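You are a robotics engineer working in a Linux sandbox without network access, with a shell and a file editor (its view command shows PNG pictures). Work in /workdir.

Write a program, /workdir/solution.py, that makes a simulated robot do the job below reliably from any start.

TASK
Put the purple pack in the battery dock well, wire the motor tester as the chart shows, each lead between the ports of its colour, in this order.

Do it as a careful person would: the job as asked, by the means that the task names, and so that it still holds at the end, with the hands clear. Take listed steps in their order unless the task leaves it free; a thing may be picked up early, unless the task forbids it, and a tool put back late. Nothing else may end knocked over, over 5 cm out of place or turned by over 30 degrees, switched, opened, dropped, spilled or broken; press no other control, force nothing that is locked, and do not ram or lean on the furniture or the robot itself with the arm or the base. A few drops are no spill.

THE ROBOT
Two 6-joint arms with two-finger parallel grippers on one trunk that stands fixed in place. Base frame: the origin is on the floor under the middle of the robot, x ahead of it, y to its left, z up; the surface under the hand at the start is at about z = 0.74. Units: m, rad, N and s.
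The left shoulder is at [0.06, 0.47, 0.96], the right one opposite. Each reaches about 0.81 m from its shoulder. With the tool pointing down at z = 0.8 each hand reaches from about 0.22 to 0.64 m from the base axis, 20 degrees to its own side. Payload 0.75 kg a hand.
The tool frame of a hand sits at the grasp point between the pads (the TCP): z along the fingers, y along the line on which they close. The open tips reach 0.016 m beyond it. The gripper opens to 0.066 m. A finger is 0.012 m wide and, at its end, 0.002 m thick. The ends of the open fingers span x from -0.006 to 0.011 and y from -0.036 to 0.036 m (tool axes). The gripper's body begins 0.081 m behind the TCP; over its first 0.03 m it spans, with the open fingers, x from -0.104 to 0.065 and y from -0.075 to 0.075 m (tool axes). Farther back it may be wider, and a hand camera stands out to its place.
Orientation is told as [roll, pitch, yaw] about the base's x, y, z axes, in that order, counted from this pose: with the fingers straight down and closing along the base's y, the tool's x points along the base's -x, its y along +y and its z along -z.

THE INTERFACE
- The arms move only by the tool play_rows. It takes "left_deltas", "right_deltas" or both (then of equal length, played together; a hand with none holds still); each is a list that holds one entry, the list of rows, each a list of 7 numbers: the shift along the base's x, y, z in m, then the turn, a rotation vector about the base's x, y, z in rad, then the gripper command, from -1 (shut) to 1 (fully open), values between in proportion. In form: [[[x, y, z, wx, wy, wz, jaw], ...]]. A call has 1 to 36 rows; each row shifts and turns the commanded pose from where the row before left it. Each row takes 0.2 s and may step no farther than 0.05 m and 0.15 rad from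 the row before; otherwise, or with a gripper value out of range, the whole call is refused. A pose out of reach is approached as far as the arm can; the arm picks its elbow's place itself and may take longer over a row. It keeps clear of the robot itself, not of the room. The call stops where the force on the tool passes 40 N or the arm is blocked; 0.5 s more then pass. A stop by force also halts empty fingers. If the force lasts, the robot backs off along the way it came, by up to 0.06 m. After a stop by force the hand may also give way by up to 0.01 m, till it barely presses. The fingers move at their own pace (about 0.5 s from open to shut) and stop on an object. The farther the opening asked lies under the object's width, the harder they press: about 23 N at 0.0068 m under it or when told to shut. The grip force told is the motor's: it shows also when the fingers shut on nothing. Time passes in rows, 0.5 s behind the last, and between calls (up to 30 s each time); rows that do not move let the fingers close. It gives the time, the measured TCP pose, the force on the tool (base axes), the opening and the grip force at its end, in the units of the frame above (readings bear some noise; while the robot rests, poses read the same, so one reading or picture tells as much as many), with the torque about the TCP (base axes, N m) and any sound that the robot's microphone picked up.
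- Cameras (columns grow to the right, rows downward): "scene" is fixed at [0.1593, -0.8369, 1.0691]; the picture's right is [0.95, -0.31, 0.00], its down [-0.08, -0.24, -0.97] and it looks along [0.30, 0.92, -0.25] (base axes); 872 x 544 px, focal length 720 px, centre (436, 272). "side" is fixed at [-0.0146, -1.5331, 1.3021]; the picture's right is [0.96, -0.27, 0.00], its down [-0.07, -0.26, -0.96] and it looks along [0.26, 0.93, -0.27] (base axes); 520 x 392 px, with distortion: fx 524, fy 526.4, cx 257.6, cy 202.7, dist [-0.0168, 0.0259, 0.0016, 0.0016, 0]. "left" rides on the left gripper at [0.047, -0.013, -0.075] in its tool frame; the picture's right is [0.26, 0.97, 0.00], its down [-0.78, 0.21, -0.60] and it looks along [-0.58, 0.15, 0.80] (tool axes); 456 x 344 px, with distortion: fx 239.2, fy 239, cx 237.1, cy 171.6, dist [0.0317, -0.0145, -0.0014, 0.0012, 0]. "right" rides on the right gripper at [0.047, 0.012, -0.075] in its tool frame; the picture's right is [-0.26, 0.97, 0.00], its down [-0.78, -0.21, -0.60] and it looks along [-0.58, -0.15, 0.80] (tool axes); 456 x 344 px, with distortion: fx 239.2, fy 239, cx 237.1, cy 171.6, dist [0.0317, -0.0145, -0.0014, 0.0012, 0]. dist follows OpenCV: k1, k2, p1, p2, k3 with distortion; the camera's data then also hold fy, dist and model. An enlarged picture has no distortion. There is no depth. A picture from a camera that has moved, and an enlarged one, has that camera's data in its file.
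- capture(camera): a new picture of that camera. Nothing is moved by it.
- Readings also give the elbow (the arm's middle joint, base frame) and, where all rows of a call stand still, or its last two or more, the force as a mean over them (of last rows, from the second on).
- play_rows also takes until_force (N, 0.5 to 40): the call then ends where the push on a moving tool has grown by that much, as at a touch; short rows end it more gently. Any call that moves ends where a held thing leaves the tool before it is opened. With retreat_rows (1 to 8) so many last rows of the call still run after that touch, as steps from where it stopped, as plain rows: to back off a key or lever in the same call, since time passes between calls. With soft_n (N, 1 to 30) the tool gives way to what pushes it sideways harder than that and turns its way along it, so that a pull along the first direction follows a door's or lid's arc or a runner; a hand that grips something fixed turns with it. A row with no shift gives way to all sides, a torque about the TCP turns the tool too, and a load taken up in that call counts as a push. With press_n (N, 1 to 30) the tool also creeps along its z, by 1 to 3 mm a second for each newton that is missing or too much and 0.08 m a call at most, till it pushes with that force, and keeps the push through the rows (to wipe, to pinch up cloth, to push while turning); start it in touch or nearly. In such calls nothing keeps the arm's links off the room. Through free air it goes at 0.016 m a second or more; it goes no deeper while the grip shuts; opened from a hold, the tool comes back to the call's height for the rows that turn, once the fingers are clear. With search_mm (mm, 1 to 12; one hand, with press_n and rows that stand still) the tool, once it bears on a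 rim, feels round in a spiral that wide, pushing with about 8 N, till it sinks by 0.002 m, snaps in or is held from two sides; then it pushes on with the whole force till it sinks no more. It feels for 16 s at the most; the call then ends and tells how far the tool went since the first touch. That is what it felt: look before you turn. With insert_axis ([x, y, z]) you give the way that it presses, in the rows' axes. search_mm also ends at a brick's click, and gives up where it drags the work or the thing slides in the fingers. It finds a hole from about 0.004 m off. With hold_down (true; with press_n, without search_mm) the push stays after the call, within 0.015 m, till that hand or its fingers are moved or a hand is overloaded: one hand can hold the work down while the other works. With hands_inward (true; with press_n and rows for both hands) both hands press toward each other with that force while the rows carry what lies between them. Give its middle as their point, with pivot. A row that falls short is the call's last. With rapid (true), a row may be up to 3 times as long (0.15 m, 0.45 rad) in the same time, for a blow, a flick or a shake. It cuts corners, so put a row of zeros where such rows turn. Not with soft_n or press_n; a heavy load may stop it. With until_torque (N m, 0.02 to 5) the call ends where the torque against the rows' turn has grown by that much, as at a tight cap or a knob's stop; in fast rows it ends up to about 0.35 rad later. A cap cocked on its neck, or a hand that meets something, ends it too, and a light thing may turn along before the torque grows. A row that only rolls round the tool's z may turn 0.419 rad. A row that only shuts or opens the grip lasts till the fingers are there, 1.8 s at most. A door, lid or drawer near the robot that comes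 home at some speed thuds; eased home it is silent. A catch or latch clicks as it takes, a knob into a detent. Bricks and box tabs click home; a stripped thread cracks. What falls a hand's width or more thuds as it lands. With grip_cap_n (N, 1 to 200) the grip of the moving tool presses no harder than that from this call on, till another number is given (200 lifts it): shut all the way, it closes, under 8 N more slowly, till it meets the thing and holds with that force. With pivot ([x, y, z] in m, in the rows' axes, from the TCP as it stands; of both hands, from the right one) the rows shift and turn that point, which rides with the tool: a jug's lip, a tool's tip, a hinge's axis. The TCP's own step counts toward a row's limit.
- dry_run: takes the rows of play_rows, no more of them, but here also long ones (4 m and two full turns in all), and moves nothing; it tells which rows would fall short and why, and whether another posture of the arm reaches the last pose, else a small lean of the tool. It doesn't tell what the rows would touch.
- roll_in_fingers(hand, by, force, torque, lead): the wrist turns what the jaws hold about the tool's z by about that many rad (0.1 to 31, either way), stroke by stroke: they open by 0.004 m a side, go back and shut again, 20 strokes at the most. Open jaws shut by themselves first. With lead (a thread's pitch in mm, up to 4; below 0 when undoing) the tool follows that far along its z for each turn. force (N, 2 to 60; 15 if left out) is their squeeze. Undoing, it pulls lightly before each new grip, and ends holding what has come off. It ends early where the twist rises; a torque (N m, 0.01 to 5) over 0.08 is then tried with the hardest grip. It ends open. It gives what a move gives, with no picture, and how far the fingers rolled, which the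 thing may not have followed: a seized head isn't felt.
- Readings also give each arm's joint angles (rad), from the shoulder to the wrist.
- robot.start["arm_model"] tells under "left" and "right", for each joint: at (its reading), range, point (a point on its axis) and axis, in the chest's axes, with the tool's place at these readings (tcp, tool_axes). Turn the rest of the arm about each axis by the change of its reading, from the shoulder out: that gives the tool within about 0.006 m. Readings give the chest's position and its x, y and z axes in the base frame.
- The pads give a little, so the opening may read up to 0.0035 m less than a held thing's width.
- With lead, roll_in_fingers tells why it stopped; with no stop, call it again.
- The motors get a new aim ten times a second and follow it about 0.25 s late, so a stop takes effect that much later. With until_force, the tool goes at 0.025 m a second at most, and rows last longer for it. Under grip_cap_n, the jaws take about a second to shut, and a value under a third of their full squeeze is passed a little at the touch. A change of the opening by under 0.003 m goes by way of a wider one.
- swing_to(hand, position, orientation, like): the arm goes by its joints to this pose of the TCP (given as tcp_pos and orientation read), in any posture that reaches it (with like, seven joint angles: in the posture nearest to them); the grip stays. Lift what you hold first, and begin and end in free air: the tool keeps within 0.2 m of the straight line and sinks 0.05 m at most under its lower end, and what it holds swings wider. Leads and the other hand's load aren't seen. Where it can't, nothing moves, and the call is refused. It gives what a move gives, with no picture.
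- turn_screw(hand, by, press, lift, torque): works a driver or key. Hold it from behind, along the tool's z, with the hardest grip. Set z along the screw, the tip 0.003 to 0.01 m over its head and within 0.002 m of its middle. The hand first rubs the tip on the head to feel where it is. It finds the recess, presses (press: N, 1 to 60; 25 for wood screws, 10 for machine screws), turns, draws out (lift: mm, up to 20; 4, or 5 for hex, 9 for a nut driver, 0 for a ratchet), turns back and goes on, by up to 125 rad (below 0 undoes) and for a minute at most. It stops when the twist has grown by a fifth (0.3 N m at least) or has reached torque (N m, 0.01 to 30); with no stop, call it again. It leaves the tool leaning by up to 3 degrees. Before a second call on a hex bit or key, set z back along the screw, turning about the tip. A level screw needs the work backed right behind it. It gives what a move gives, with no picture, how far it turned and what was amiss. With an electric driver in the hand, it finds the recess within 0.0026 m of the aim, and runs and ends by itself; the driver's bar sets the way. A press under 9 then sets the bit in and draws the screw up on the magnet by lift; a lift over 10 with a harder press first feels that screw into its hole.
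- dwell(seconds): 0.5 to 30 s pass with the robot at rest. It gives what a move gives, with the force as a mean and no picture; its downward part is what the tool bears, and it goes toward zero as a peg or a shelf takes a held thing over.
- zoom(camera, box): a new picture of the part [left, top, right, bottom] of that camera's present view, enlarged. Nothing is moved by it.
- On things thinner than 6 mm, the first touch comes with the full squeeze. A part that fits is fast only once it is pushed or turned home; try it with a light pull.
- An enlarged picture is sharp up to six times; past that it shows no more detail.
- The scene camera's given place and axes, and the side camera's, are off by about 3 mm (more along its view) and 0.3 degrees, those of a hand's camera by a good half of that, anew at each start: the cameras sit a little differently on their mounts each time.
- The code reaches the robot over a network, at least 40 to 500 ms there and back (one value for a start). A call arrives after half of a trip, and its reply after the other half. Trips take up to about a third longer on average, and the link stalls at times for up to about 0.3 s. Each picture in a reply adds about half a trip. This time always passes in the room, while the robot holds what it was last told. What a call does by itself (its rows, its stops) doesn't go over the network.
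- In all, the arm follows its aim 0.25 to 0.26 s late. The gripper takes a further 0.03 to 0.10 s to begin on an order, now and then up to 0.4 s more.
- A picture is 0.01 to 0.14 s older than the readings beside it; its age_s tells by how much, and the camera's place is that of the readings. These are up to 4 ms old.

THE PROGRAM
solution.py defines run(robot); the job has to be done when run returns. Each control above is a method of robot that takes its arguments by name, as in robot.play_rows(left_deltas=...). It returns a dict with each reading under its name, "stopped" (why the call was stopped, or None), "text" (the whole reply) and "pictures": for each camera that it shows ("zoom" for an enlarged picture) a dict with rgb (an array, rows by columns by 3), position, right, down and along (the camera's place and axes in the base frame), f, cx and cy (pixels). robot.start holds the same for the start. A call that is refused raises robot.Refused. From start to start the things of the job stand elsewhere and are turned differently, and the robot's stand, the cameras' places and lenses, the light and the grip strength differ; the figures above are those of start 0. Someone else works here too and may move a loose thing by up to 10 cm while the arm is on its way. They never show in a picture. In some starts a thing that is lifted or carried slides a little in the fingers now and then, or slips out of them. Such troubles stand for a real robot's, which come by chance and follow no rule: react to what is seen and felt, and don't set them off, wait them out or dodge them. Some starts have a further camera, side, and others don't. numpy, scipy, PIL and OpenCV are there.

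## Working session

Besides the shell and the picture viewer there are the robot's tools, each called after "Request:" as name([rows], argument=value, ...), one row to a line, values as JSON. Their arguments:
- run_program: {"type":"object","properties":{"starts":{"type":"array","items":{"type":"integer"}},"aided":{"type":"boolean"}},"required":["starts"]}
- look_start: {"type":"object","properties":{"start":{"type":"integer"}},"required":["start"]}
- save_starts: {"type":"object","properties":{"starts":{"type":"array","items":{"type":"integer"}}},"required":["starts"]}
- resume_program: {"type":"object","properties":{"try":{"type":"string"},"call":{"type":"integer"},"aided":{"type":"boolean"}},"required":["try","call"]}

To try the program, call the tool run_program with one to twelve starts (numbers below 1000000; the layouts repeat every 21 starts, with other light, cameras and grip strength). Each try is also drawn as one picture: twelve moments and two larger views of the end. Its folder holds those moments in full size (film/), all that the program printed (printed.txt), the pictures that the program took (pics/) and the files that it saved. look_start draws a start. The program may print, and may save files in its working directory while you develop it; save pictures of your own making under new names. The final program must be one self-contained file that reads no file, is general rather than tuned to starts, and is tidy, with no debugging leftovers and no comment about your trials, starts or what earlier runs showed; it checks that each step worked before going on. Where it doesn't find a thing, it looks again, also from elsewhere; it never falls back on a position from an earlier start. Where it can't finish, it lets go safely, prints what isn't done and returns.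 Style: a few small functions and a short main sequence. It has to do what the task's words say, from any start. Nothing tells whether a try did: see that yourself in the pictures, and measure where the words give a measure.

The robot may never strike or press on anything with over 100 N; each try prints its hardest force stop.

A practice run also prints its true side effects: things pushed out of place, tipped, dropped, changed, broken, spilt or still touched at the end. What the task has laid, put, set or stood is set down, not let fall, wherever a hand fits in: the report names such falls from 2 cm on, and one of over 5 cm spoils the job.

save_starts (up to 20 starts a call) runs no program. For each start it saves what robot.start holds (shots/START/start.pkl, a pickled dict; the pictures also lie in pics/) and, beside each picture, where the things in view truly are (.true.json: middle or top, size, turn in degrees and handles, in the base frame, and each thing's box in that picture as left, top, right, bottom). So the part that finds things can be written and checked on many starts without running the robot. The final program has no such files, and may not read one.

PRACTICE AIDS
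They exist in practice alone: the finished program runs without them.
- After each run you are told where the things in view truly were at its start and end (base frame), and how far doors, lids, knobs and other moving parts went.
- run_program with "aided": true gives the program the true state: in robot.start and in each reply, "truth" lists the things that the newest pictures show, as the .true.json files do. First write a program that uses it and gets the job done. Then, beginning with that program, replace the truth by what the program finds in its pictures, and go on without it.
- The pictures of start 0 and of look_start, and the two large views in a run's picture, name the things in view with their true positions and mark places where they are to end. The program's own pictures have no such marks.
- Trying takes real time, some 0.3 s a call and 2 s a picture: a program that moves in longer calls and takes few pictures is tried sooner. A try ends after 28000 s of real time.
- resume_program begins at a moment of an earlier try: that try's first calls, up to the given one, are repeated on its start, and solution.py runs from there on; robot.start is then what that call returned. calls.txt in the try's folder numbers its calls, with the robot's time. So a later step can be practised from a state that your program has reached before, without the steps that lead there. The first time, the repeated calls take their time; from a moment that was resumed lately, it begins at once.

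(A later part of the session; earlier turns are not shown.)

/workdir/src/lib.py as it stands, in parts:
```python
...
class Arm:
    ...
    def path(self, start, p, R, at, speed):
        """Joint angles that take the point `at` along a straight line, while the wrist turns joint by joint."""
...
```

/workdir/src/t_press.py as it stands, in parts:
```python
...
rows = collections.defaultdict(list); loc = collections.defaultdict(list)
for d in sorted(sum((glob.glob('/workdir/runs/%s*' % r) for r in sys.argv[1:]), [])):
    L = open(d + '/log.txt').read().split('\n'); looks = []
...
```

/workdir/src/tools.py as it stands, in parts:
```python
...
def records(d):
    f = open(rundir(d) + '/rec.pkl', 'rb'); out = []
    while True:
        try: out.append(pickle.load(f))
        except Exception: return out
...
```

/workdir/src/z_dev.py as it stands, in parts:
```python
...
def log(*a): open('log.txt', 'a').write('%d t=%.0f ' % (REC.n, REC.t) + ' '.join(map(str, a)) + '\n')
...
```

```bash
cd /workdir/src; cat z_dev.py sm.sh t_track.py t_drift.py see.py; sed -n 1,110p c_plug.py
```

```text
# ======== development only
import pickle, time, os, glob, traceback
np.set_printoptions(precision=4, suppress=True, linewidth=190, legacy='1.25')
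def log(*a): open('log.txt', 'a').write('%d t=%.0f ' % (REC.n, REC.t) + ' '.join(map(str, a)) + '\n')
def r1(v): return '[' + ' '.join('%.1f' % x for x in np.asarray(v) * 1e3) + ']'
class Recorder:
    def __init__(s, robot):
        global REC; REC = s
        s.robot, s.start, s.Refused, s.n, s.pics, s.t = robot, robot.start, robot.Refused, 0, 0, robot.start.get('t', 0)
        s.truth = robot.start.get('truth'); s.f = open('rec.pkl', 'wb'); s.origin = None; s.scene_pic = robot.start.get('pictures', {}).get('scene')
        for t in s.truth or []:
            if 'dock' in t['name']: s.origin = np.r_[t['top'][:2], .74]
    def keep(s, **kw): pickle.dump(dict(n=s.n, pic=s.pics, truth=s.truth, origin=s.origin, **kw), s.f); s.f.flush()
    def __getattr__(s, name):
        def call(**kw):
            r = getattr(s.robot, name)(**kw); s.n += 1; s.t = r.get('t', s.t); s.truth = r.get('truth', s.truth); s.pics += len(r.get('pictures', {}))
            ex = {k: v for k, v in r.items() if k in ('heard', 'stopped') and v}
            if ex: log('   !', ex)
            s.keep(kind='call', name=name, kw=kw, r={k: v for k, v in r.items() if k not in ('pictures', 'text', 'truth')})
            return r
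        return call
def slim(v): return {k: x for k, x in v.__dict__.items() if k not in ('rgb', 'log', 'free', 'smooth')} | dict(mask=cv2.imencode('.png', np.uint8(v.free * 255))[1])
def fat(d):
    v = View.__new__(View); v.__dict__.update(d); v.rgb = cv2.imdecode(d['png'], 1); v.smooth = cv2.GaussianBlur(v.rgb.astype(np.float32), (0, 0), 0.8)
    v.log = np.log(v.smooth + 25); v.free = cv2.imdecode(d['mask'], 0).astype(np.float32) / 255; return v
def hl(R):
    e = Rotation.from_matrix(R @ FINGERS_DOWN).as_euler('xyz', degrees=True); return '%d/%d/%d' % (round(e[2]), round(-e[1]), round(e[0]))
def trace(name, after=None, before=None, owner=None):
    f = getattr(owner, name) if owner else globals()[name]
    def g(*a, **kw):
        if before: before(*a, **kw)
        r = f(*a, **kw)
        if after:
            try: after(r, *a, **kw)
            except Exception: log(traceback.format_exc())
        return r
    g.__name__ = name
    setattr(owner, name, g) if owner else globals().__setitem__(name, g)
S = {}
def true_near(colour, p):
    out = []
    for t in REC.truth or []:
        if t['name'] == colour + ' plug' and REC.origin is not None:
            y, k = np.radians([t['yaw'], t['tilt']]); d = np.array([-np.sin(y) * np.sin(k), np.cos(y) * np.sin(k), -np.cos(k)])
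            out.append((np.array(t['centre']) - REC.origin + d * (.019 - t['size'][2] / 2), d))
    return min(out, key=lambda t: np.linalg.norm(t[0] - p), default=None)
def ps(p):
    s = '%s az%.0f dip%.0f s%.2f' % (r1(p.p), np.degrees(np.arctan2(p.axis[1], p.axis[0])), -np.degrees(np.arcsin(p.axis[2])), p.score)
    if p.keyed: s += ' roll%.0f' % np.degrees(np.arcsin(p.R[2, 1]))
    t = true_near(p.colour, p.p)
    return s + (' err %s %.0fd' % (r1(p.p - t[0]), np.degrees(np.arccos(min(t[1] @ p.axis, 1)))) if t and np.linalg.norm(t[0] - p.p) < .04 else '')
def after_look(v, s, *a, **kw):
    v.pic = REC.pics; v.gap = s.gap; REC.keep(kind='view', view=slim(v))
    log('    look', s.name, 'pic', v.pic, v.located and '%.0f' % S['score'], 'corr', r1(s.pose()[0] - S['before']), 'at', r1(s.pose()[0]), hl(s.pose()[1]), 'gap %.1f' % (s.gap * 1e3))
trace('look', after_look, lambda s, *a, **kw: S.update(before=s.pose()[0]), Arm)
trace('locate', lambda r, *a, **kw: S.update(score=r[0]))
def after_fit(r, views, *a):
    REC.keep(kind='fit', plug=(r.colour, r.p, r.R, r.score), pics=[v.pic for v in views], local=abs(views[0].p[2] + .075) < .012); S['fit'] = r
trace('fit_plug', after_fit)
def after_held(h, arm, *a):
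    h = arm.held; p, R = arm.pose(np.zeros(3)); t = true_near(h.colour, p); s = ''
    if t: s = 'tip err %s true slant %.0f' % (r1(p + R @ h.tip - t[0] - t[1] * h.size[2]), np.degrees(np.arctan2(t[1] @ R[:, 0], t[1] @ R[:, 2])))
    log('  held', r1(h.p), 'slant %.0f yaw %.1f s%.2f' % (h.slant, np.degrees(h.axis[1]), h.score), s)
trace('measure_held', after_held)
trace('loose_plugs', lambda r, *a: (log('  found', ' | '.join(ps(p) for p in r[:3])), REC.keep(kind='found', plugs=[(p.colour, p.p, p.R, p.score) for p in r[:3]], pics=[v.pic for v in a[1]])), owner=Bench)
trace('choose_plug', lambda r, *a: log(' chosen', r[0].name, r1(r[1].p)))
trace('fit_lying', lambda r, *a: log('  fit', ps(r)))
trace('plan_grasp', lambda r, b, arm, plug, *a: log('  grasp plan', arm.name, '%.1f' % r.cost, r.cost < 99 and (r1(r.p) + ' ' + hl(r.R) + ' slant %.0f' % plug.within(r.p, r.R).slant)))
trace('grip', lambda r, arm, o, **kw: log('   grip %.0f gap %.1f' % (o * 1e3, arm.gap * 1e3), r1(arm.pose()[0])), owner=Arm)
trace('shift', lambda r, s, p, at: log('      shift to', r1(p), 'off', r1(s.pose(at)[0] - p)), owner=Arm)
trace('find_hole', lambda r, arm, port, *a: log('  IN HOLE' if r else '  MISSED', r1(arm.pose(arm.held.tip)[0] - port.p)))
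trace('press_home', lambda r, arm, port, *a: log('  HOME', r1(arm.pose(arm.held.tip)[0] - port.p + UP * (arm.held.size[2] - FRONT))))
for name in ('plan_pivot', 'plan_release'): trace(name, lambda r, *a, name=name: log(' ', name, '%.1f' % r.cost, r.cost < 99 and (r1(r.p) + ' ' + hl(r.R))))
trace('plan_pack', lambda r, *a: log(' plan_pack %.1f' % r[0], r[1] and hl(r[1][1]), r1(r[3][0])))
def after_pack(r, *a):
    s = ''
    for t in REC.truth or []:
        if 'pack' in t['name'] and r[1]: s = 'err %s yaw %s tilt %s' % (r1(r[1][0] + r[1][1] @ mm(0, 0, 12.5) - t['centre'] + REC.origin), t['yaw'] + 90, t['tilt'])
    log('  pack %.0f' % r[0], r1(r[1][0]), np.degrees(rotvec(r[1][1])).round(1), s)
trace('fit_pack', after_pack)
trace('is_seated', lambda r, v, port: log('  seated', r, port.colour, port.name, r1(S['fit'].p - port.seat.p), ps(S['fit'])))
trace('is_bare', lambda r, v, port: r and log('== BARE', port.colour, port.name))
def after_follow(r, s, path, at=PAD, push=None):
    REC.keep(kind='follow', hand=s.name, path=path, q=s.q, command=s.command, load=s.load, trail=s.trail, push=push, err=s.pose(at)[0] - s.pose(at, path[-1])[0])
trace('follow', after_follow, owner=Arm)
def after_nudge(r, s, p, R, at=PAD, push=None):
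    log('      nudge' if push is None else '      push %.1f' % push, 'to', r1(p), 'off', r1(s.pose(at)[0] - p), *(() if push is None else ('F', s.reply[s.name + '_contact_force'], 'gap %.1f' % (s.gap * 1e3))))
trace('nudge', after_nudge, owner=Arm)
def snapshot(bench, *a):
    d = dict(bench.__dict__); d['misses'] = []; d['workers'] = {c: bench.arms.index(a) for c, a in bench.workers.items()}; d['overview'] = [slim(v) | dict(png=cv2.imencode('.png', v.rgb)[1]) for v in bench.overview]
    d['arms'] = [{k: v for k, v in a.__dict__.items() if k != 'robot'} | dict(held=None, reply={k: v for k, v in a.reply.items() if k != 'pictures'}) for a in bench.arms]
    d['leads'] = {c: [p.__dict__ for p in ports] for c, ports in bench.leads.items()}; d['origin'] = REC.origin; d['scene_pic'] = REC.scene_pic
    pickle.dump(d, open('snap_%d.pkl' % REC.n, 'wb'))
def restore(robot, run, n):
    d = pickle.load(open(glob.glob('/workdir/runs/%s/snap_%d.pkl' % (run.replace('_', '_start'), n))[0], 'rb')); b = Bench([]); REC.n = n; REC.origin = d.pop('origin'); REC.scene_pic = d.pop('scene_pic')
    b.__dict__.update(d); b.overview = [fat(v) for v in d['overview']]; b.leads = {c: [Port(**p) for p in ports] for c, ports in d['leads'].items()}; b.arms = []
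    for s in d['arms']: a = Arm.__new__(Arm); a.__dict__.update(s); a.robot = robot; b.arms.append(a)
    b.workers = {c: b.arms[i] for c, i in d['workers'].items()}
    return b
trace('wire_next', before=lambda b: (snapshot(b), b.missing and log('== PLUG', b.missing[0].colour, b.missing[0].name, 'cpu %.0f' % time.process_time())))
trace('inspect', before=lambda b: log('== INSPECT'))
trace('pull_out', before=lambda *a: log('== PULL'))
trace('move_pack', before=lambda b, *a: (snapshot(b), log('== PACK')))
def setback_init(s, *a): Exception.__init__(s, *a); log('** SETBACK', *a)
Setback.__init__ = setback_init
def scene(centre, size):
    v = View(REC.scene_pic); u = v.pixel(centre + REC.origin); h = size * v.f / np.linalg.norm(centre + REC.origin - v.p)
    REC.zoom(camera='scene', box=[float(x) for x in np.clip(np.r_[u - [1.5 * h, h], u + [1.5 * h, h]], 0, [872, 544] * 2)]); log('    scene pic', REC.pics)
trace('start_up', lambda b, *a: REC.origin is None and setattr(REC, 'origin', -b.arms[0].errors[12:]))
_run = run
def run(robot):
    _run(Recorder(robot))
#!/bin/sh
# compact summary of runs: sm.sh 020
for d in /workdir/runs/$1*; do echo "-- $(basename $d)"; python3 - $d <<'P'
import sys,re
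out=''
for l in open(sys.argv[1]+'/log.txt'):
    n,t,rest=l.split(' ',2) if l[0].isdigit() else ('','',l); rest=rest.strip()
    if rest.startswith('== PLUG'): w=rest.split(); out+=('\n' if w[2] not in out.split('\n')[-1][:12] else ' | ')+'%s %s@%s'%(w[2],w[3][0],n)
    elif rest.startswith('== PACK'): out+='PACK@'+n+' '
    elif rest.startswith('** SETBACK'): out+=' **%s@%s**'%(rest[11:],n)
    elif rest.startswith('chosen'): out+=' '+rest.split()[1][0]
    elif rest.startswith('plan_pivot'): out+='p'
    elif rest.startswith('plan_release'): out+='-lay'
    elif rest.startswith('held'): last=re.search(r'slant (\S+)',rest)[1]; dips=0
    elif rest.startswith('shift'): dips=globals().get('dips',0)+1
    elif rest.startswith('IN HOLE'): out+=' s%s d%d'%(last,dips//4)
    elif rest.startswith('!'): out+=' '+re.sub(r"[{}'!]|heard|: |snap",'',rest).strip()[:60]
    elif rest.startswith('seated'): out+=' %s%s'%('' if 'True' in rest else '!'+rest.split()[2][:3],re.search(r' s(-?\d\S+)',rest)[1][1:])
    elif rest.startswith('MISSED'): out+=' MISSED'
    elif rest.startswith('== WIRED'): out+=' => %s %s'%(rest.split()[-1],t)
    elif rest.startswith('=='): out+=' '+rest
print(out.replace('\n',' || '), t)
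P
done
"""t_track.py run colour: true plug poses over time"""
from tools import *
R=records(sys.argv[1]); last=None; lo,hi=(int(sys.argv[3]),int(sys.argv[4])) if len(sys.argv)>3 else (0,9999)
for r in R:
    if r['truth'] and lo<=r['n']<=hi:
        s=' | '.join('%s y%d t%d'%(np.round((np.array(t['centre'])-r['origin'])*1e3).astype(int),t['yaw'],t['tilt']) for t in r['truth'] if t['name']==sys.argv[2]+' plug')
        if s!=last and s: print(r['n'],'pic',r['pic'],s); last=s
from tools import *
import re, collections
D=collections.defaultdict(list)
for d in sorted(glob.glob('/workdir/runs/02[45]*')+glob.glob('/workdir/runs/030*')):
    L=open(d+'/log.txt').read().split('\n'); col=None; seq=None
    for i,l in enumerate(L):
        m=re.search(r'== PLUG (\w+) (\w+)',l)
        if m: col=m[1]+' '+m[2][0]
        m=re.search(r'look (\w+) .* (-?\d+)/(-?\d+)/(-?\d+) gap',l)
        if m: hand,head=m[1][0],int(m[2])
        m=re.search(r'IN HOLE \[(\S+) (\S+)',l)
        if m: seq=[]; d0=np.array([float(m[1]),float(m[2])])
        m=re.search(r'push (\S+) to .* off \[(\S+) (\S+) (\S+)\] F \[(\S+), (\S+), (\S+)\]',l)
        if m and seq is not None: seq.append([float(x) for x in m.groups()])
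        if 'HOME' in l and seq:
            s=np.array(seq); D[col,hand].append([s[-2,0],*(s[-2,1:3]-d0),*s[-2,4:],*s[-1,1:4],head]); seq=None
for k,v in D.items():
    v=np.array(v); print(k,len(v),'mean',v.mean(0).round(1),'sd',v.std(0).round(1)[:9])
"""see.py run pics [cols] [scale]: pictures with the last fit (yellow), finds (magenta) and bench model (cyan)"""
from tools import *
d=sys.argv[1]; pics=[]
for t in sys.argv[2].split(','):
    a=t.split('-'); pics+=range(int(a[0]),int(a[-1])+1)
cols=int(sys.argv[3]) if len(sys.argv)>3 else 4; k=float(sys.argv[4]) if len(sys.argv)>4 else 1
R=records(d); files=picfiles(d); V={r['pic']:r['view'] for r in R if r['kind']=='view'}; ims=[]
for n in pics:
    if n not in V:
        im=cv2.imread(files[n-1]); im=cv2.resize(im,(int(456*k),int(456*k*im.shape[0]/im.shape[1]))); cv2.putText(im,str(n),(3,14),0,.5,(0,255,255),1); ims.append(im); continue
    v=mkview(V[n],files); im=cv2.resize(show(v,gamma=.85),None,fx=k,fy=k,interpolation=cv2.INTER_CUBIC if k>1 else cv2.INTER_AREA)
    m=BENCH[(BENCH[:,2]>.03)]; m=m[v.shows(m[:,:3])]
    for u in v.pixel(m[:,:3]): cv2.circle(im,tuple(int(round(x)) for x in (u+.5)*k-.5),0,(255,255,0),-1)
    for r in R:
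        if r['kind']=='found' and r['pics'][-1]==n or r['kind']=='found' and len(r['pics'])==2 and n in r['pics']:
            for p in r['plugs'][:1]: draw(im,v,Plug(*p),(255,0,255),k)
        if r['kind']=='fit' and r['pics'][-1]==n: draw(im,v.within(*v.tool) if r['local'] else v,Plug(*r['plug']),k=k)
    ims.append(im)
mont(ims,'/workdir/v/a.png',cols)
# ---------------------------------------------------------------- seeing plugs

HUES = dict(orange=-45, yellow=-83, blue=128, red=-4, purple=53)
FRONT, REAR, TAIL = 14 * MM, -10 * MM, -19 * MM


def rings(power, *sections):
    """The vertices of a convex part, from its sections (z, half thickness, half width) in mm."""
    a = np.arange(24) * np.pi / 12
    x, y = (np.sign(c) * np.abs(c)**power for c in (np.cos(a), np.sin(a)))
    return np.concatenate([np.c_[x * s[1], y * s[-1], np.full(24, s[0])] for s in sections]) * MM


RELIEF = rings(1, (-10, 3.75), (-19, 2.35))
ROUND = rings(1, (14, 5.3), (13.4, 5.9), (-9.1, 5.9), (-10, 5))
FLAT = rings(0.27, (14, 4.4, 7.6), (13.6, 4.8, 8), (-9.1, 4.8, 8), (-10, 3.9, 7.1))
JACK = ROUND, RELIEF, rings(1, (14, 1.75), (25.9, 1.75), (27.9, 0.7))
BARREL = ROUND, RELIEF, rings(1, (14, 2.75), (21.8, 2.75), (23, 1.5))
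USB = FLAT, RELIEF, rings(0.15, (14, 2.25, 6), (21.5, 2.25, 6), (23, 1, 5))
SHAPES = dict(white=USB, orange=JACK, yellow=JACK, blue=JACK, red=BARREL, black=BARREL)


@dataclass
class Plug:
    """A plug's pose: p lies on its axis in the body, z points to the pin, y along the body's width."""
    colour: str
    p: np.ndarray
    R: np.ndarray
    score: float = 0

    @property
    def axis(self):
        return self.R[:, 2]

    @property
    def keyed(self):
        return SHAPES[self.colour] is USB

    @property
    def size(self):
        """The body's half thickness and half width, and how far the pin's tip is from p."""
        body, _, pin = SHAPES[self.colour]
        return body[:, 0].max(), body[:, 1].max(), pin[:, 2].max()

    @property
    def tip(self):
        return self.p + self.axis * self.size[2]

    def within(self, p, R):
        return Plug(self.colour, R.T @ (self.p - p), R.T @ self.R, self.score)

    @property
    def slant(self):
        """For a plug told in a tool's frame: the degrees between its axis and the fingers."""
        return np.degrees(np.arctan2(self.axis[0], self.axis[2]))

    @property
    def on_edge(self):
        """For a plug told in a tool's frame: whether it is flat and has its broad sides toward the pads."""
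        return self.keyed and abs(self.R[1, 1]) < 0.7

    @property
    def girth(self):
        """For a plug told in a tool's frame: its width between the pads."""
        return 2 * self.size[0 if self.on_edge else 1]

    def gripped(self, girth):
        """For a plug told in a tool's frame: its pose once the pads have shut to this width on it."""
        on_edge = girth < 2 * self.size[1] - 4 * MM
        return Plug(self.colour, self.p * [1, 0, 1], rot_y(np.radians(self.slant)) @ rot_z(on_edge * np.pi / 2))


def tints(view):
    """Saturation, hue and brightness of each pixel, with the mat as the white balance."""
    log = np.log(view.rgb.astype(np.float32) + 10)
    mat = log[(greenness(view.rgb) > 0.7) & (view.free > 0)]
    log -= np.median(mat, 0) if len(mat) > 500 else np.log([132, 164, 130])
    chroma = (log[..., 0] - log[..., 1] - 0.26) + 1j * (log[..., 2] - log[..., 1] - 0.14)
    return np.abs(chroma), np.angle(chroma, deg=True), log.mean(2)


def likeness(view, colour):
    saturation, hue, light = tints(view)
    if colour == "white":
        return ramp(saturation, 0.2, 0.1) * ramp(light, -0.5, 0.5)
    if colour == "black":
        return ramp(saturation, 0.45, 0.3) * ramp(light, -0.35, -0.95)
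    least = 0.3 if colour in ("orange", "blue") else 0.2
    return ramp(saturation, least, least + 0.2) * ramp(np.abs(hue - HUES[colour]), 24, 14)


def corners(box):
    return np.array(list(itertools.product(box[0:2], box[2:4], box[4:6])))


def colour_map(view, colour, lookalikes):
    """Two layers: how like the colour each pixel is, and whether the pixel counts."""
    rays = view.ray(np.dstack(np.indices(view.free.shape)[::-1]))
    below = view.p[:2] - rays[..., :2] * view.p[2] / np.minimum(rays[..., 2:], -1e-3)
    counts = view.free * ((below > WORKTOP[0::2]) & (below < WORKTOP[1::2])).all(2)
    for points in lookalikes:
        if ((points - view.p) @ view.R[:, 2]).min() > 0.01:
            cv2.fillConvexPoly(counts, cv2.convexHull(np.int32(view.pixel(points))), 0)
    like = np.float32(likeness(view, colour) * counts)
    if colour == "black":
        highlight = np.ones((int(5 * MM * view.f / view.p[2]) | 1,) * 2)
        like = cv2.morphologyEx(like, cv2.MORPH_CLOSE, highlight)
    return np.dstack([like * counts, counts]).astype(np.float32)
```

```bash
cd /workdir/src; sh sm.sh 030 | cut -c1-1100; grep -n "" ../runs/030_start59/log.txt | awk '{split($1,a,":"); if (a[2]>=215 && a[2]<=262) print}' | grep -v "nudge to\|shift to" | cut -c1-170 | head -50
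```

```text
-- 030_start49
PACK@15 PACK@42  || white t@80 lp s39 d1  | white m@134 lp s54 d1  || orange m@184 l s63 d1  | orange t@220 lp s50 d1  || yellow m@275 lp s57 d1  | yellow t@328 lp pop s49 d3  || blue m@400 == INSPECT !whi.19 .47 .42 .59 !yel.37 .46 .35 !yel.39 == BARE yellow motor **no plug within reach@438** || yellow m@438 **no plug in sight@468** | yellow m@468 l **the plug's outline is unclear@503** | yellow m@503 l **no pose to grasp from@541** | yellow m@541 l **the plug is not where it was@577** | yellow m@577 l **the fingers have not shut on the plug alone@620** | yellow m@624 l s46 d1  || blue m@693 lp s56 d1  | blue t@747 lp s55 d1  || red t@798 rp s63 d2  | red p@857 rpp s59 d1  || black t@924 lp s55 d1 s54 d1  | black p@1006 lp s53 d1  == INSPECT !whi.22 .41 .44 .58 .49 .63 .41 !blu.15 .32 .35 .56 .55 .40 .45 t=1766
-- 030_start53
PACK@15  || white t@54 l **the plug cannot be made out in the fingers@67**-lay | white t@72 lpp **no pose to plug in from@118**-lay | white t@124 l s56 d1  | white m@164 lp s45 d2  || orange m@223 l s55 d1  | orange t@262 lp s64 d1  || yellow m@314 lpp s49 d1  | yellow t@390 lp s59 d1  || blue m@442 l s55 d1  | blue t@482 lp s59 d1  || red t@538 r **no pose to grasp from@543** | red t@543 r **no pose to grasp from@551** | red t@551 l-lay rp s55 d1  | red p@639 r s54 d1  || black t@675 r s54 d1  | black p@721 rp s58 d1  == INSPECT !whi.19 .27 .38 .61 .34 .62 .40 !blu.00 .29 .39 .36 .64 .37 .40 t=1256
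-- 030_start55
PACK@15  || white t@56 r-lay lp s55 d1  | white m@128 lpp s55 d1  || orange m@196 l s54 d1 stoppedstopped in row 4 (left hand)the force on the tool pas **stopped in row 4 (left hand): the force on the tool passed its limit at 40 N (the readings are from after the stop); the commanded pose is now the measured one@238**-lay stoppedstopped in row 7 (left hand)the held thing left the t **stopped in row 7 (left hand): the held thing left the tool; the commanded pose is now the measured one@242** | orange m@244 lp **the plug cannot be made out in the fingers@282**-lay | orange m@287 l s45 d1  | orange t@330 l **something keeps the fingers from the plug@344** | orange t@344 l **something keeps the fingers from the plug@358** | orange t@358 l **something keeps the fingers from the plug@372** | orange t@372 == PULL **something keeps the fingers from the plug@380** | orange t@380 l s49 d1  || yellow m@418 l **something keeps the fingers from the plug@430** | yellow m@430 l **something keeps the fingers from the plug@444** | yellow m@444 l **the plug is not where it was@453** | yellow m@453 r-l
-- 030_start56
PACK@15  || white t@64 l s55 d1  | white m@99 lpp **no pose to plug in from@175**-lay | white m@180 lp s49 d1  || orange m@232 l s56 d1  | orange t@271 lp s47 d1  || yellow m@325 l s58 d1  | yellow t@363 lp s44 d1  || blue m@418 lp s59 d1  | blue t@470 lp s51 d1  || red t@523 l s55 d1  | red p@558 lp s50 d1  || black t@612 l **no pose to grasp from@616** | black t@616 r-lay l **the plug's outline is unclear@643** | black t@643 lp s49 d1  | black p@696 lp s56 d1  == INSPECT !whi.22 .33 .48 .55 .46 .63 .41 !blu.08 .29 .29 .56 .67 .31 !bla.24 .37 t=1136
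-- 030_start57
PACK@15 PACK@39  || white t@77 lp s54 d1  | white m@129 lp s52 d1  || orange m@181 l **the plug cannot be made out in the fingers@195** stoppedstopped in row 1 (left hand)the held thing left the t **stopped in row 1 (left hand): the held thing left the tool; the commanded pose is now the measured one@197** | orange m@199 lp s55 d1  | orange t@255 l **something keeps the fingers from the plug@269** | orange t@269 lp s56 d1  || yellow m@321 lp s56 d1  | yellow t@374 l **something keeps the fingers from the plug@387** | yellow t@387 lp s46 d1  || blue m@442 lp s59 d1  | blue t@495 lp s51 d1  || red t@547 rp s61 d1  | red p@598 rp s59 d1  || black t@650 rp s47 d1  | black p@704 rp s56 d1  == INSPECT !whi.19 .36 .57 .61 .38 .55 .44 !blu.11 .32 .42 .36 .47 .29 .34 t=1142
-- 030_start58
PACK@15  || white t@53 lp s49 d1  | white m@107 r-lay lp s49 d2  || orange m@188 l s57 d1  | orange t@224 lp s58 d2  || yellow m@286 r-lay lp s62 d1  | yellow t@360 lp s54 d1  || blue m@412 l s59 d1  | blue t@452 lp s62 d1  || red t@507 rp s55 d1  | red p@556 r **no pose to grasp from@564** | red p@564 r **no pose to grasp from@606** | red p@606 r **no pose to grasp from@620** | red p@620 == PULL pop s47 d1  | red p@649 rp s58 d1  || black t@702 r s55 d1  | black p@738 rp s56 d1  == INSPECT !whi.20 .42 .46 .57 .36 .57 .54 !blu.00 .39 .41 .57 .51 .36 .31 t=1187
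-- 030_start59
PACK@15  || white t@53 lp s53 d2  | white m@112 l **no pose to grasp from@120** | white m@120 r-lay lp s53 d1  || orange m@194 lp s51 d1  | orange t@248 l **the plug's outline is unclear@256** | orange t@256 l **the plug is not where it was@294** | orange t@294 l **the plug's outline is unclear@332** | orange t@332 == PULL pop s42 d1  | orange t@366 l **no pose to grasp from@378** | orange t@378 l **the plug is not where it was@414** | orange t@414 l **the plug is not where it was@450** | orange t@450 == PULL stoppedstopped in row 4 (left hand)the force on the tool pas **stopped in row 4 (left hand): the force on the tool passed its limit at 40 N (the readings are from after the stop); the commanded pose is now the measured one@461**-lay stoppedstopped in row 8 (left hand)the held thing left the t **stopped in row 8 (left hand): the held thing left the tool; the commanded pose is now the measured one@465** | orange m@467 l **the fingers have not shut on the plug alone@478** | orange m@482 l **the plug is not where it was@512** | orange m@512 l **no pose to grasp from@518** | orange m
-- 030_start60
PACK@15 PACK@56  || white t@117 lp s47 d1  | white m@171 lp s55 d1  || orange m@221 l s52 d1  | orange t@258 lp s54 d1  || yellow m@316 lp s51 d1 s48 d1  | yellow t@399 lp s52 d1  || blue m@450 lp s56 d1  | blue t@502 lp s55 d1  || red t@554 l-lay rp s59 d1  | red p@626 rp s53 d1  || black t@677 lp s55 d1  | black p@730 lp s55 d1  == INSPECT !whi.22 .34 .45 .55 .39 .63 .39 !blu.10 .33 .29 .27 .38 .31 !bla.21 !bla.45 .26 t=1266
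-- 030_start61
PACK@15  || white t@52 lp s56 d1  | white m@106 lp s57 d1  || orange m@158 l s54 d1  | orange t@198 lp s51 d1  || yellow m@253 lp s49 d1  | yellow t@308 lp s50 d1  || blue m@364 l s54 d1  | blue t@404 lp s51 d1  || red t@453 rp s63 d1  | red p@502 rp s55 d1  || black t@557 r s53 d1  | black p@589 rp s59 d1  == INSPECT !whi.21 .43 .43 .56 .32 .59 .41 !blu.03 .37 .37 .46 .49 .29 .44 t=1044
-- 030_start62
PACK@15 PACK@41 PACK@69 PACK@93  **the pack does not come to lie in the dock@129** || white t@154 lp s54 d1  | white m@204 lp s50 d1  || orange m@252 lp s55 d1  | orange t@307 lp s55 d1  || yellow m@358 lp s58 d1 s51 d1  | yellow t@442 lp s53 d1  || blue m@495 lp s53 d1  | blue t@547 lp s56 d1  || red t@601 rp s57 d1  | red p@659 r s53 d1  || black t@695 rp s51 d1  | black p@748 rp s56 d1  == INSPECT !whi.23 .44 !ora.46 .56 .40 .58 .47 !blu.03 !whi.26 !ora.38 .43 !whi.20 !ora.55 .49 !ora.29 .35 .33 .41 .31 .33 t=1244
243:215 t=364       push 0.0 to [-63.0 295.0 34.0] off [-1.4 0.5 0.2] F [-2.3, 2.3, 1.2] gap 10.5
244:216 t=365       push 0.2 to [-63.0 295.0 34.0] off [0.1 0.0 0.8] F [-1.7, 1.8, 1.7] gap 10.5
245:217 t=366       push 0.9 to [-63.0 295.0 34.0] off [0.3 -0.6 1.1] F [-1.2, 1.0, 0.6] gap 10.5
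246:218 t=366       push 1.7 to [-63.0 295.0 34.0] off [0.4 -0.6 3.0] F [-3.3, 3.3, 4.8] gap 10.6
247:219 t=367       push 2.4 to [-63.0 295.0 34.0] off [-2.2 -0.9 0.9] F [-3.1, 1.8, 4.3] gap 10.8
248:220 t=368       push 2.5 to [-63.0 295.0 34.0] off [-3.2 -1.0 -0.0] F [-2.8, 2.0, 4.1] gap 10.8
249:221 t=369    grip 0 gap 10.1 [-78.5 293.2 23.4]
250:223 t=371     look left pic 52 25 corr [0.1 0.0 0.1] at [-98.9 294.1 63.0] 0/5/0 gap 10.1
251:223 t=371   held [4.3 0.0 11.3] slant 51 yaw 0.0 s0.50 tip err [-0.0 -0.0 0.1] true slant 50
252:227 t=383     look left pic 53 40 corr [-0.1 0.4 -0.3] at [-24.2 280.4 108.6] 1/50/-1 gap 10.1
253:229 t=385     look left pic 54 44 corr [-0.0 -0.1 0.3] at [13.1 282.5 81.8] 0/50/0 gap 10.1
254:230 t=385     look left pic 55 26 corr [-0.0 -0.1 0.1] at [13.0 282.5 81.9] 0/50/0 gap 10.1
255:230 t=385   held [4.3 -0.4 11.6] slant 50 yaw 0.2 s0.51 tip err [-0.6 0.1 -0.0] true slant 50
256:232 t=387     look left pic 56 29 corr [-0.1 -0.1 -0.0] at [14.5 282.1 73.9] 0/50/0 gap 10.1
257:232 t=387   held [4.1 0.2 11.7] slant 51 yaw 0.3 s0.45 tip err [-0.2 0.2 0.0] true slant 50
262:238 t=393       push 1.5 to [16.2 282.3 29.5] off [-0.1 -0.0 0.5] F [-1.9, 3.3, 4.3] gap 10.1
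263:238 t=393   IN HOLE [0.0 0.3 -4.0]
264:239 t=394       push 2.0 to [16.0 282.0 27.5] off [-0.1 0.3 -0.4] F [-0.7, -1.6, 3.5] gap 10.1
265:240 t=395       push 2.0 to [16.0 282.0 24.6] off [-0.3 0.1 1.6] F [-2.0, 2.5, 5.6] gap 10.1
266:241 t=396       push 4.5 to [16.0 282.0 23.7] off [-0.2 0.2 0.7] F [-1.1, 3.0, 9.0] gap 10.1
267:242 t=397       push 4.5 to [16.0 282.0 21.9] off [-0.2 0.2 2.3] F [-0.9, 2.5, 10.1] gap 10.1
268:243 t=398       push 7.0 to [16.0 282.0 21.7] off [-0.3 0.2 0.6] F [4.7, -1.0, 7.0] gap 10.1
269:244 t=399    ! {'heard': 'snap'}
270:244 t=399       push 7.0 to [16.0 282.0 19.8] off [-0.3 0.1 1.0] F [2.5, 1.2, 11.2] gap 10.1
271:245 t=400       push 7.0 to [16.0 282.0 19.7] off [-0.4 0.1 0.9] F [2.9, -1.6, 11.1] gap 10.1
272:246 t=400       push 0.0 to [15.9 282.8 49.8] off [-0.1 0.0 0.1] F [0.0, 1.9, 0.9] gap 10.1
273:246 t=400   HOME [-0.5 0.1 0.6]
274:247 t=401    grip 19 gap 19.2 [15.6 282.7 49.8]
275:248 t=403 == PLUG orange tester cpu 98
276:250 t=408     look left pic 57 287 corr [-0.0 -0.5 0.1] at [-104.6 343.5 151.8] -75/0/0 gap 65.7
277:252 t=412     look left pic 58 178 corr [0.1 0.0 -0.2] at [-111.6 329.6 129.2] 10/0/0 gap 65.7
278:252 t=412   found [-48.5 342.4 40.3] az-36 dip78 s0.36 err [-17.7 12.6 27.0] 78d | [82.4 320.2 19.0] az159 dip6 s0.27 | [54.4 321.1 37.7] az166 dip-23 s0.19
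279:252 t=412   grasp plan left 0.1 [-48.5 342.4 40.3] 25/53/-15 slant 46
280:252 t=412   grasp plan right 0.1 [-48.5 342.4 40.3] 66/45/-17 slant 46
281:252 t=412   grasp plan left 3.4 [82.1 320.9 20.0] -10/24/-33 slant 110
282:252 t=412   grasp plan right inf False
283:252 t=412  chosen left [-48.5 342.4 40.3]
284:252 t=412   grasp plan left 0.1 [-48.5 342.4 40.3] 25/53/-15 slant 46
285:254 t=417     look left pic 59 81 corr [0.6 1.1 -0.0] at [-92.5 335.1 73.2] 26/52/-15 gap 21.7
286:254 t=417   found [-50.5 343.2 43.7] az-26 dip78 s0.33 err [-19.6 13.4 30.4] 76d
287:254 t=417   fit [-45.8 339.9 41.5] az-30 dip77 s0.18 err [-14.9 10.1 28.2] 77d
288:254 t=417   grasp plan left 0.1 [-45.8 339.9 41.5] 27/55/-16 slant 46
289:256 t=420     look left pic 60 29 corr [0.0 0.3 0.1] at [-64.1 341.0 50.3] 26/54/-16 gap 21.7
290:256 t=420   found [-47.0 334.5 26.5] az24 dip66 s0.34 err [-16.1 4.7 13.2] 60d
291:256 t=420   fit [-45.2 337.2 41.0] az-25 dip77 s0.17 err [-14.4 7.4 27.7] 76d
292:256 t=420 ** SETBACK the plug's outline is unclear
293:256 t=420 == PLUG orange tester cpu 105
294:258 t=430     look left pic 61 263 corr [-0.2 -1.4 0.5] at [-49.1 346.9 176.7] -83/0/0 gap 65.7
295:260 t=434     look left pic 62 164 corr [0.1 -0.2 0.3] at [-59.9 334.4 154.8] 2/0/0 gap 65.7
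296:260 t=434   found [-39.5 342.2 41.7] az-133 dip71 s0.35 err [-8.7 12.4 28.4] 90d | [57.8 239.1 12.3] az169 dip9 s0.27 | [113.7 264.9 11.9] az1 dip8 s0.27
```

```bash
cd /workdir/src; grep -n "" ../runs/030_start59/log.txt | awk '{split($1,a,":"); if (a[2]>=332 && a[2]<=350) print}' | grep -v "nudge to\|shift to" | cut -c1-170 | head -30; python3 t_track.py 030_59 orange 200 250; python3 t_track.py 030_59 orange 335 368; python3 t_track.py 030_61 orange 165 200; ls ../runs/030_start59 | head -20
```

```text
372:332 t=598     look left pic 96 13 corr [0.1 0.4 -0.1] at [-47.2 342.9 41.7] 9/41/-21 gap 22.0
373:332 t=598   found [-41.0 335.5 26.2] az63 dip80 s0.35 err [-10.1 5.7 12.9] 64d
374:332 t=598   fit [-34.4 338.2 26.4] az-104 dip74 s0.19 err [-3.5 8.4 13.1] 89d
375:332 t=598 ** SETBACK the plug's outline is unclear
376:332 t=598 == PLUG orange tester cpu 137
377:332 t=598 == PULL
378:334 t=604     look left pic 97 61 corr [-0.3 -0.2 -0.0] at [-7.7 282.1 65.9] 0/47/0 gap 22.0
379:336 t=606       push 0.0 to [16.0 282.0 48.0] off [-1.5 -1.0 -0.5] F [-3.9, 4.7, 1.5] gap 22.0
380:337 t=607       push 0.0 to [16.0 282.0 48.0] off [-1.1 -1.3 -0.6] F [-1.7, 2.0, 1.0] gap 22.0
381:338 t=608       push 0.0 to [16.0 282.0 48.0] off [-1.0 -1.2 -0.7] F [-1.4, 0.3, 0.9] gap 22.0
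382:339 t=609    grip 0 gap 10.2 [15.7 282.0 47.7]
383:340 t=610    ! {'heard': 'pop'}
384:341 t=610     look left pic 98 28 corr [-0.0 -0.2 0.1] at [15.2 281.8 81.7] 0/48/0 gap 10.2
385:341 t=610   held [2.7 -0.0 11.3] slant 42 yaw -0.3 s0.46 tip err [4.2 0.6 0.2] true slant 53
386:345 t=622     look left pic 99 53 corr [-0.1 -0.1 0.0] at [-26.2 281.6 104.0] 0/41/0 gap 10.2
387:347 t=624     look left pic 100 50 corr [0.0 -0.1 0.0] at [11.5 281.5 83.1] 0/42/0 gap 10.2
388:348 t=624     look left pic 101 29 corr [0.0 -0.1 0.0] at [11.5 281.4 83.2] 0/42/0 gap 10.2
389:348 t=624   held [2.4 -0.0 11.1] slant 42 yaw -0.1 s0.43 tip err [-0.1 0.6 -0.1] true slant 43
390:350 t=626     look left pic 102 34 corr [0.1 0.2 -0.1] at [12.7 281.5 71.3] 0/42/0 gap 10.2
391:350 t=626   held [2.5 0.1 11.5] slant 42 yaw 0.2 s0.48 tip err [0.4 -0.4 -0.4] true slant 43
200 pic 49 [-86 328   6] y-14 t90 | [-141  102    6] y167 t90
205 pic 49 [-86 328   6] y-14 t90 | [-140  101    6] y168 t92
206 pic 49 [-86 325   6] y-15 t90 | [-140  102   39] y167 t91
207 pic 50 [-86 325   6] y-15 t90 | [-140  102   40] y167 t91
208 pic 50 [-80 358   6] y-176 t90 | [-83 293  51] y90 t67
210 pic 51 [-80 358   6] y-179 t90 | [-83 295  41] y90 t67
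211 pic 51 [-80 358   6] y-179 t90 | [-85 296  43] y90 t68
212 pic 51 [-80 358   6] y-179 t90 | [-83 294  45] y90 t67
213 pic 51 [-80 358   6] y-179 t90 | [-81 293  45] y90 t67
214 pic 51 [-80 358   6] y-179 t90 | [-80 292  44] y90 t67
215 pic 51 [-80 358   6] y-179 t90 | [-83 295  37] y90 t67
216 pic 51 [-80 358   6] y-179 t90 | [-81 294  34] y90 t67
217 pic 51 [-80 358   6] y-179 t90 | [-80 294  31] y90 t67
218 pic 51 [-80 358   6] y-179 t90 | [-80 294  30] y90 t63
219 pic 51 [-80 358   6] y-179 t90 | [-81 294  24] y90 t53
220 pic 51 [-80 358   6] y-179 t90 | [-82 294  20] y90 t46
221 pic 51 [-80 358   6] y-179 t90 | [-82 293  20] y90 t46
222 pic 51 [-86 358   6] y-173 t90 | [-103  294   59] y90 t45
224 pic 52 [-132  347   73] y-8 t12 | [-176  303  222] y169 t51
225 pic 52 [-134  365   14] y-27 t57 | [-98 326 108] y140 t30
226 pic 52 [-39 332  19] y-61 t52 | [-24 280 103] y90 t0
227 pic 53 [-39 332  19] y-61 t52 | [-23 280 103] y90 t0
228 pic 53 [-32 335  15] y-67 t66 | [ 13 282  76] y90 t0
229 pic 54 [-32 335  14] y-67 t66 | [ 14 282  76] y90 t0
231 pic 55 [-31 335  14] y-65 t67 | [ 15 282  68] y90 t0
233 pic 56 [-31 335  14] y-65 t67 | [ 16 281  62] y90 t0
235 pic 56 [-31 335  14] y-64 t67 | [ 16 281  59] y90 t1
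236 pic 56 [-31 335  14] y-63 t67 | [ 16 281  58] y90 t1
237 pic 56 [-31 335  14] y-61 t67 | [ 16 282  56] y90 t1
238 pic 56 [-31 335  14] y-58 t68 | [ 16 282  53] y91 t1
239 pic 56 [-31 335  14] y-53 t68 | [ 16 282  50] y91 t1
240 pic 56 [-31 335  14] y-49 t69 | [ 16 282  49] y91 t1
241 pic 56 [-31 335  14] y-47 t69 | [ 16 282  48] y91 t2
242 pic 56 [-31 335  14] y-44 t69 | [ 16 282  48] y91 t1
243 pic 56 [-31 334  13] y-32 t70 | [ 16 282  45] y92 t2
244 pic 56 [-31 334  12] y-15 t72 | [ 16 283  44] y92 t2
245 pic 56 [-31 334  12] y-14 t72 | [ 16 283  44] y92 t2
247 pic 56 [-30 334  12] y-12 t73 | [ 16 282  44] y93 t1
335 pic 97 [-30 334  12] y-12 t73 | [ 16 282  44] y93 t1
339 pic 97 [-30 334  12] y-9 t73 | [ 17 282  44] y91 t2
340 pic 97 [-26 334  14] y-60 t67 | [ 17 281  77] y90 t5
342 pic 98 [-178  354   71] y1 t5 | [-174  299  222] y170 t43
343 pic 98 [-144  351   13] y-26 t58 | [-93 322 110] y140 t23
344 pic 98 [-63 331  14] y-66 t55 | [-25 282  99] y91 t1
346 pic 99 [-59 332  14] y-66 t64 | [ 13 281  79] y90 t1
347 pic 100 [-59 332  13] y-66 t64 | [ 13 281  79] y90 t1
349 pic 101 [-58 333  13] y-65 t65 | [ 14 281  67] y90 t1
350 pic 102 [-58 333  13] y-65 t65 | [ 14 282  67] y90 t1
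351 pic 102 [-58 333  13] y-65 t66 | [ 16 279  64] y91 t1
352 pic 102 [-58 333  13] y-65 t66 | [ 16 280  62] y91 t1
353 pic 102 [-58 333  13] y-64 t66 | [ 16 282  60] y91 t1
354 pic 102 [-58 333  13] y-63 t66 | [ 16 282  59] y91 t1
355 pic 102 [-57 333  13] y-62 t67 | [ 16 282  55] y91 t1
356 pic 102 [-57 333  13] y-60 t66 | [ 17 282  53] y91 t2
357 pic 102 [-57 333  13] y-57 t66 | [ 16 282  51] y91 t2
358 pic 102 [-57 333  13] y-56 t67 | [ 16 282  50] y91 t1
359 pic 102 [-57 333  13] y-54 t67 | [ 16 282  49] y91 t1
360 pic 102 [-57 333  13] y-53 t67 | [ 16 282  49] y92 t1
361 pic 102 [-55 334  12] y-53 t78 | [ 17 283  48] y93 t2
362 pic 102 [-55 333  12] y-42 t79 | [ 16 283  45] y94 t2
363 pic 102 [-55 333  11] y-32 t80 | [ 16 283  44] y94 t2
364 pic 102 [-55 333  11] y-31 t80 | [ 16 283  44] y93 t2
365 pic 102 [-55 333  11] y-23 t80 | [ 16 282  44] y94 t1
165 pic 41 [-193  426    6] y-2 t90 | [-199  193    6] y178 t90
170 pic 41 [-192  426    6] y-2 t90 | [-199  193    6] y178 t90
171 pic 41 [-192  425   41] y-1 t90 | [-199  196    6] y179 t90
172 pic 42 [-192  425   41] y-1 t90 | [-199  196    6] y179 t89
173 pic 42 [-174  305  219] y169 t54 | [-141  369   55] y-20 t3
174 pic 42 [-95 327 108] y139 t34 | [-134  380   12] y-57 t73
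175 pic 42 [-25 280 100] y90 t1 | [-72 358  12] y-42 t62
176 pic 43 [-25 280 100] y90 t1 | [-72 358  12] y-41 t63
177 pic 43 [ 14 279  80] y90 t1 | [-72 356  11] y0 t66
180 pic 45 [ 13 282  66] y90 t0 | [-75 355  10] y-1 t79
181 pic 46 [ 13 282  66] y90 t0 | [-75 355  10] y-1 t80
182 pic 46 [ 15 278  61] y90 t1 | [-74 355  10] y-1 t83
183 pic 46 [ 16 280  61] y90 t1 | [-74 355  10] y-1 t83
184 pic 46 [ 16 281  60] y90 t1 | [-74 355  10] y-1 t85
185 pic 46 [ 16 282  60] y90 t1 | [-74 355  10] y-1 t85
186 pic 46 [ 16 282  58] y90 t0 | [-74 355  10] y-2 t87
187 pic 46 [ 16 282  54] y90 t1 | [-74 355  10] y-88 t90
188 pic 46 [ 16 282  52] y90 t1 | [-74 355  10] y-92 t90
189 pic 46 [ 16 283  50] y90 t1 | [-74 355  10] y-94 t90
190 pic 46 [ 16 282  49] y90 t1 | [-74 355  10] y-96 t90
191 pic 46 [ 16 283  49] y90 t1 | [-74 355  10] y-98 t90
192 pic 46 [ 16 283  48] y91 t2 | [-74 355  10] y-101 t90
193 pic 46 [ 15 283  46] y91 t3 | [-74 355  10] y-106 t90
194 pic 46 [ 15 283  45] y91 t3 | [-74 355  10] y-109 t90
197 pic 46 [ 16 282  45] y91 t1 | [-74 355  10] y-110 t90
calls.txt
film
film.png
log.txt
pics
printed.txt
rec.pkl
snap_112.pkl
snap_120.pkl
snap_15.pkl
snap_194.pkl
snap_248.pkl
snap_256.pkl
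snap_294.pkl
snap_332.pkl
snap_366.pkl
snap_378.pkl
snap_414.pkl
snap_450.pkl
snap_467.pkl
```

```bash
cd /workdir/src; cat tools.py; cat > t_land.py <<'E'
from tools import *
import re, collections
D=collections.defaultdict(list)
for d in sorted(sum((glob.glob('/workdir/runs/%s*'%a) for a in sys.argv[1:]),[])):
    name=os.path.basename(d).replace('_start','_'); R=[r for r in records(name) if r['truth']]
    seen={}
    for l in open(d+'/log.txt'):
        m=re.match(r'(\d+) .*== PLUG (\w+) (\w+)',l)
        if m and m[2] in seen and seen[m[2]][0]!=m[3] and len(seen[m[2]])==2:
            n=int(m[1]); seen[m[2]].append(n)
            def plugs(r): return [(np.round((np.array(t['centre'])-r['origin'])*1e3).astype(int),t['tilt']) for t in r['truth'] if t['name']==m[2]+' plug']
            hang=[sorted(p[0][2] for p in plugs(r)) for r in R if seen[m[2]][1]<r['n']<n and len(plugs(r))==2]
            hang=max(hang,key=lambda h:h[1],default=[0,0])
            r=[r for r in R if r['n']<=n+4][-1]; P=sorted(plugs(r),key=lambda p:-p[1])
            if P and P[0][1]>20: D[m[2]].append('%s(%d,%d,%d t%d L%d)'%(name[4:],*P[0][0],P[0][1],hang[1]-hang[0]))
        elif m and m[2] not in seen: seen[m[2]]=[m[3],int(m[1])]
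for k,v in D.items(): print(k,' '.join(v))
E
python3 t_land.py 025 030
```

```text
import sys, glob, os, pickle, json
sys.path[:0] = ['/workdir', '/workdir/src']
os.system('cd /workdir/src; cat [a-h]_*.py > lib.py')
from lib import *
import lib
from mont import mont
np.set_printoptions(precision=4, suppress=True, linewidth=190, legacy='1.25')
def r1(v): return (np.asarray(v) * 1e3).round(1)
def rundir(d): return d if os.path.isdir(d) else glob.glob('/workdir/runs/%s' % d.replace('_', '_start'))[0]
def records(d):
    f = open(rundir(d) + '/rec.pkl', 'rb'); out = []
    while True:
        try: out.append(pickle.load(f))
        except Exception: return out
def picfiles(d):
    fs = [f for f in sorted(glob.glob(rundir(d) + '/pics/*.png'), key=lambda f: int(os.path.basename(f).split('_')[0])) if '/000_' not in f]; n = max(r['pic'] for r in records(d)); return fs[len(fs) - n:] if 0 < len(fs) - n < 3 else fs
def mkview(s, files):
    v = View.__new__(View); v.__dict__.update(s); v.rgb = cv2.imread(files[s['pic'] - 1])[:, :, ::-1].copy()
    v.smooth = cv2.GaussianBlur(v.rgb.astype(np.float32), (0, 0), 0.8); v.log = np.log(v.smooth + 25); v.free = cv2.imdecode(s['mask'], 0).astype(np.float32) / 255; return v
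def views(d):
    files = picfiles(d); out = {}
    for r in records(d):
        if r['kind'] == 'view': v = mkview(r['view'], files); v.truth = r['truth']; v.n = r['n']; out[v.pic] = v
    return out
def origin_of(truth):
    o = np.array([t for t in truth if 'dock' in t['name']][0]['top']); o[2] = .74; return o
def true_plugs(truth, c):
    o = origin_of(truth); out = []
    for t in truth:
        if t['name'] == c + ' plug':
            y, k = np.radians([t['yaw'], t['tilt']]); d = np.array([-np.sin(y) * np.sin(k), np.cos(y) * np.sin(k), -np.cos(k)])
            out.append((np.array(t['centre']) - o + d * (.019 - t['size'][2] / 2), d))
    return out
def show(v, label='', gamma=1, mask=False):
    im = (255 * (v.rgb[:, :, ::-1] / 255.)**gamma).astype(np.uint8).copy()
    if mask: cv2.drawContours(im, cv2.findContours(np.uint8(v.free < .5), cv2.RETR_LIST, cv2.CHAIN_APPROX_NONE)[0], -1, (255, 0, 255), 1)
    cv2.putText(im, '%s %s' % (getattr(v, 'pic', ''), label), (3, 14), 0, .5, (0, 255, 255), 1); return im
def draw(im, v, plug, col=(0, 255, 255), k=1):
    for u in v.pixel(outline(v, plug)[0]): cv2.circle(im, tuple(int(round(x)) for x in (u + .5) * k - .5), 0 if k < 2 else 1, col, -1)
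white 45(-27,126,38 t90 L141) 47(-28,124,38 t90 L143) 48(-33,129,38 t90 L150) 49(-3,120,42 t90 L146) 51(-22,125,38 t90 L145) 52(-40,126,38 t90 L145) 53(-83,138,23 t54 L144) 54(-21,123,38 t90 L145) 49(-31,125,38 t90 L137) 53(-85,129,18 t47 L144) 55(-26,124,38 t90 L143) 56(-16,109,42 t90 L139) 57(-38,126,38 t90 L144) 58(-34,130,38 t90 L146) 59(-33,131,38 t90 L146) 60(-34,123,38 t90 L138) 61(-34,124,38 t90 L145) 62(-29,123,38 t90 L143)
orange 45(-79,362,13 t64 L165) 47(-79,364,12 t61 L164) 48(-77,373,10 t69 L163) 49(-76,368,12 t62 L165) 51(-76,366,13 t60 L166) 52(-116,298,14 t68 L166) 53(-75,367,13 t59 L164) 54(-66,347,10 t90 L168) 49(-74,356,12 t64 L167) 53(-92,362,7 t81 L165) 55(-93,348,11 t66 L206) 56(-80,354,8 t74 L163) 57(-110,357,11 t65 L165) 58(-75,357,10 t90 L163) 59(-30,334,12 t73 L149) 60(-83,364,9 t81 L163) 61(-74,355,10 t90 L164) 62(-80,291,32 t72 L135)
yellow 45(-102,349,8 t75 L170) 47(-101,353,11 t75 L160) 48(-83,349,8 t77 L148) 49(-86,350,8 t75 L160) 51(-94,352,9 t76 L161) 52(-84,352,8 t81 L162) 53(-106,339,9 t90 L169) 54(-101,360,14 t71 L155) 49(-102,335,12 t61 L157) 53(-118,337,7 t83 L169) 55(-108,316,12 t62 L150) 56(-116,365,10 t86 L163) 57(-100,350,9 t71 L163) 58(-84,353,9 t85 L162) 60(-107,309,12 t61 L153) 61(-125,329,14 t67 L161) 62(-108,307,12 t61 L161)
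blue 45(-98,370,6 t89 L160) 47(-100,379,7 t78 L153) 48(-124,370,7 t84 L150) 49(-142,367,10 t77 L161) 51(-98,361,6 t88 L163) 52(-128,352,6 t90 L169) 53(-106,369,6 t89 L164) 54(-130,366,7 t81 L159) 49(-139,360,9 t91 L160) 53(-108,364,6 t90 L161) 55(-104,349,6 t90 L159) 56(-141,371,8 t80 L151) 57(-125,369,7 t83 L155) 58(-107,363,6 t89 L161) 60(-120,359,6 t90 L159) 61(-108,359,6 t90 L163) 62(-136,365,7 t85 L164)
red 47(-86,42,11 t64 L0) 48(-74,37,10 t65 L0) 49(-101,41,9 t75 L0) 51(-69,40,11 t64 L0) 52(-71,44,6 t88 L0) 54(-65,46,6 t90 L0) 49(-107,68,9 t70 L0) 55(-77,40,11 t63 L0) 56(-92,172,14 t52 L0) 57(-70,43,11 t63 L0) 58(-66,46,6 t90 L0) 61(-72,43,7 t86 L0) 62(-96,44,12 t61 L0)
```

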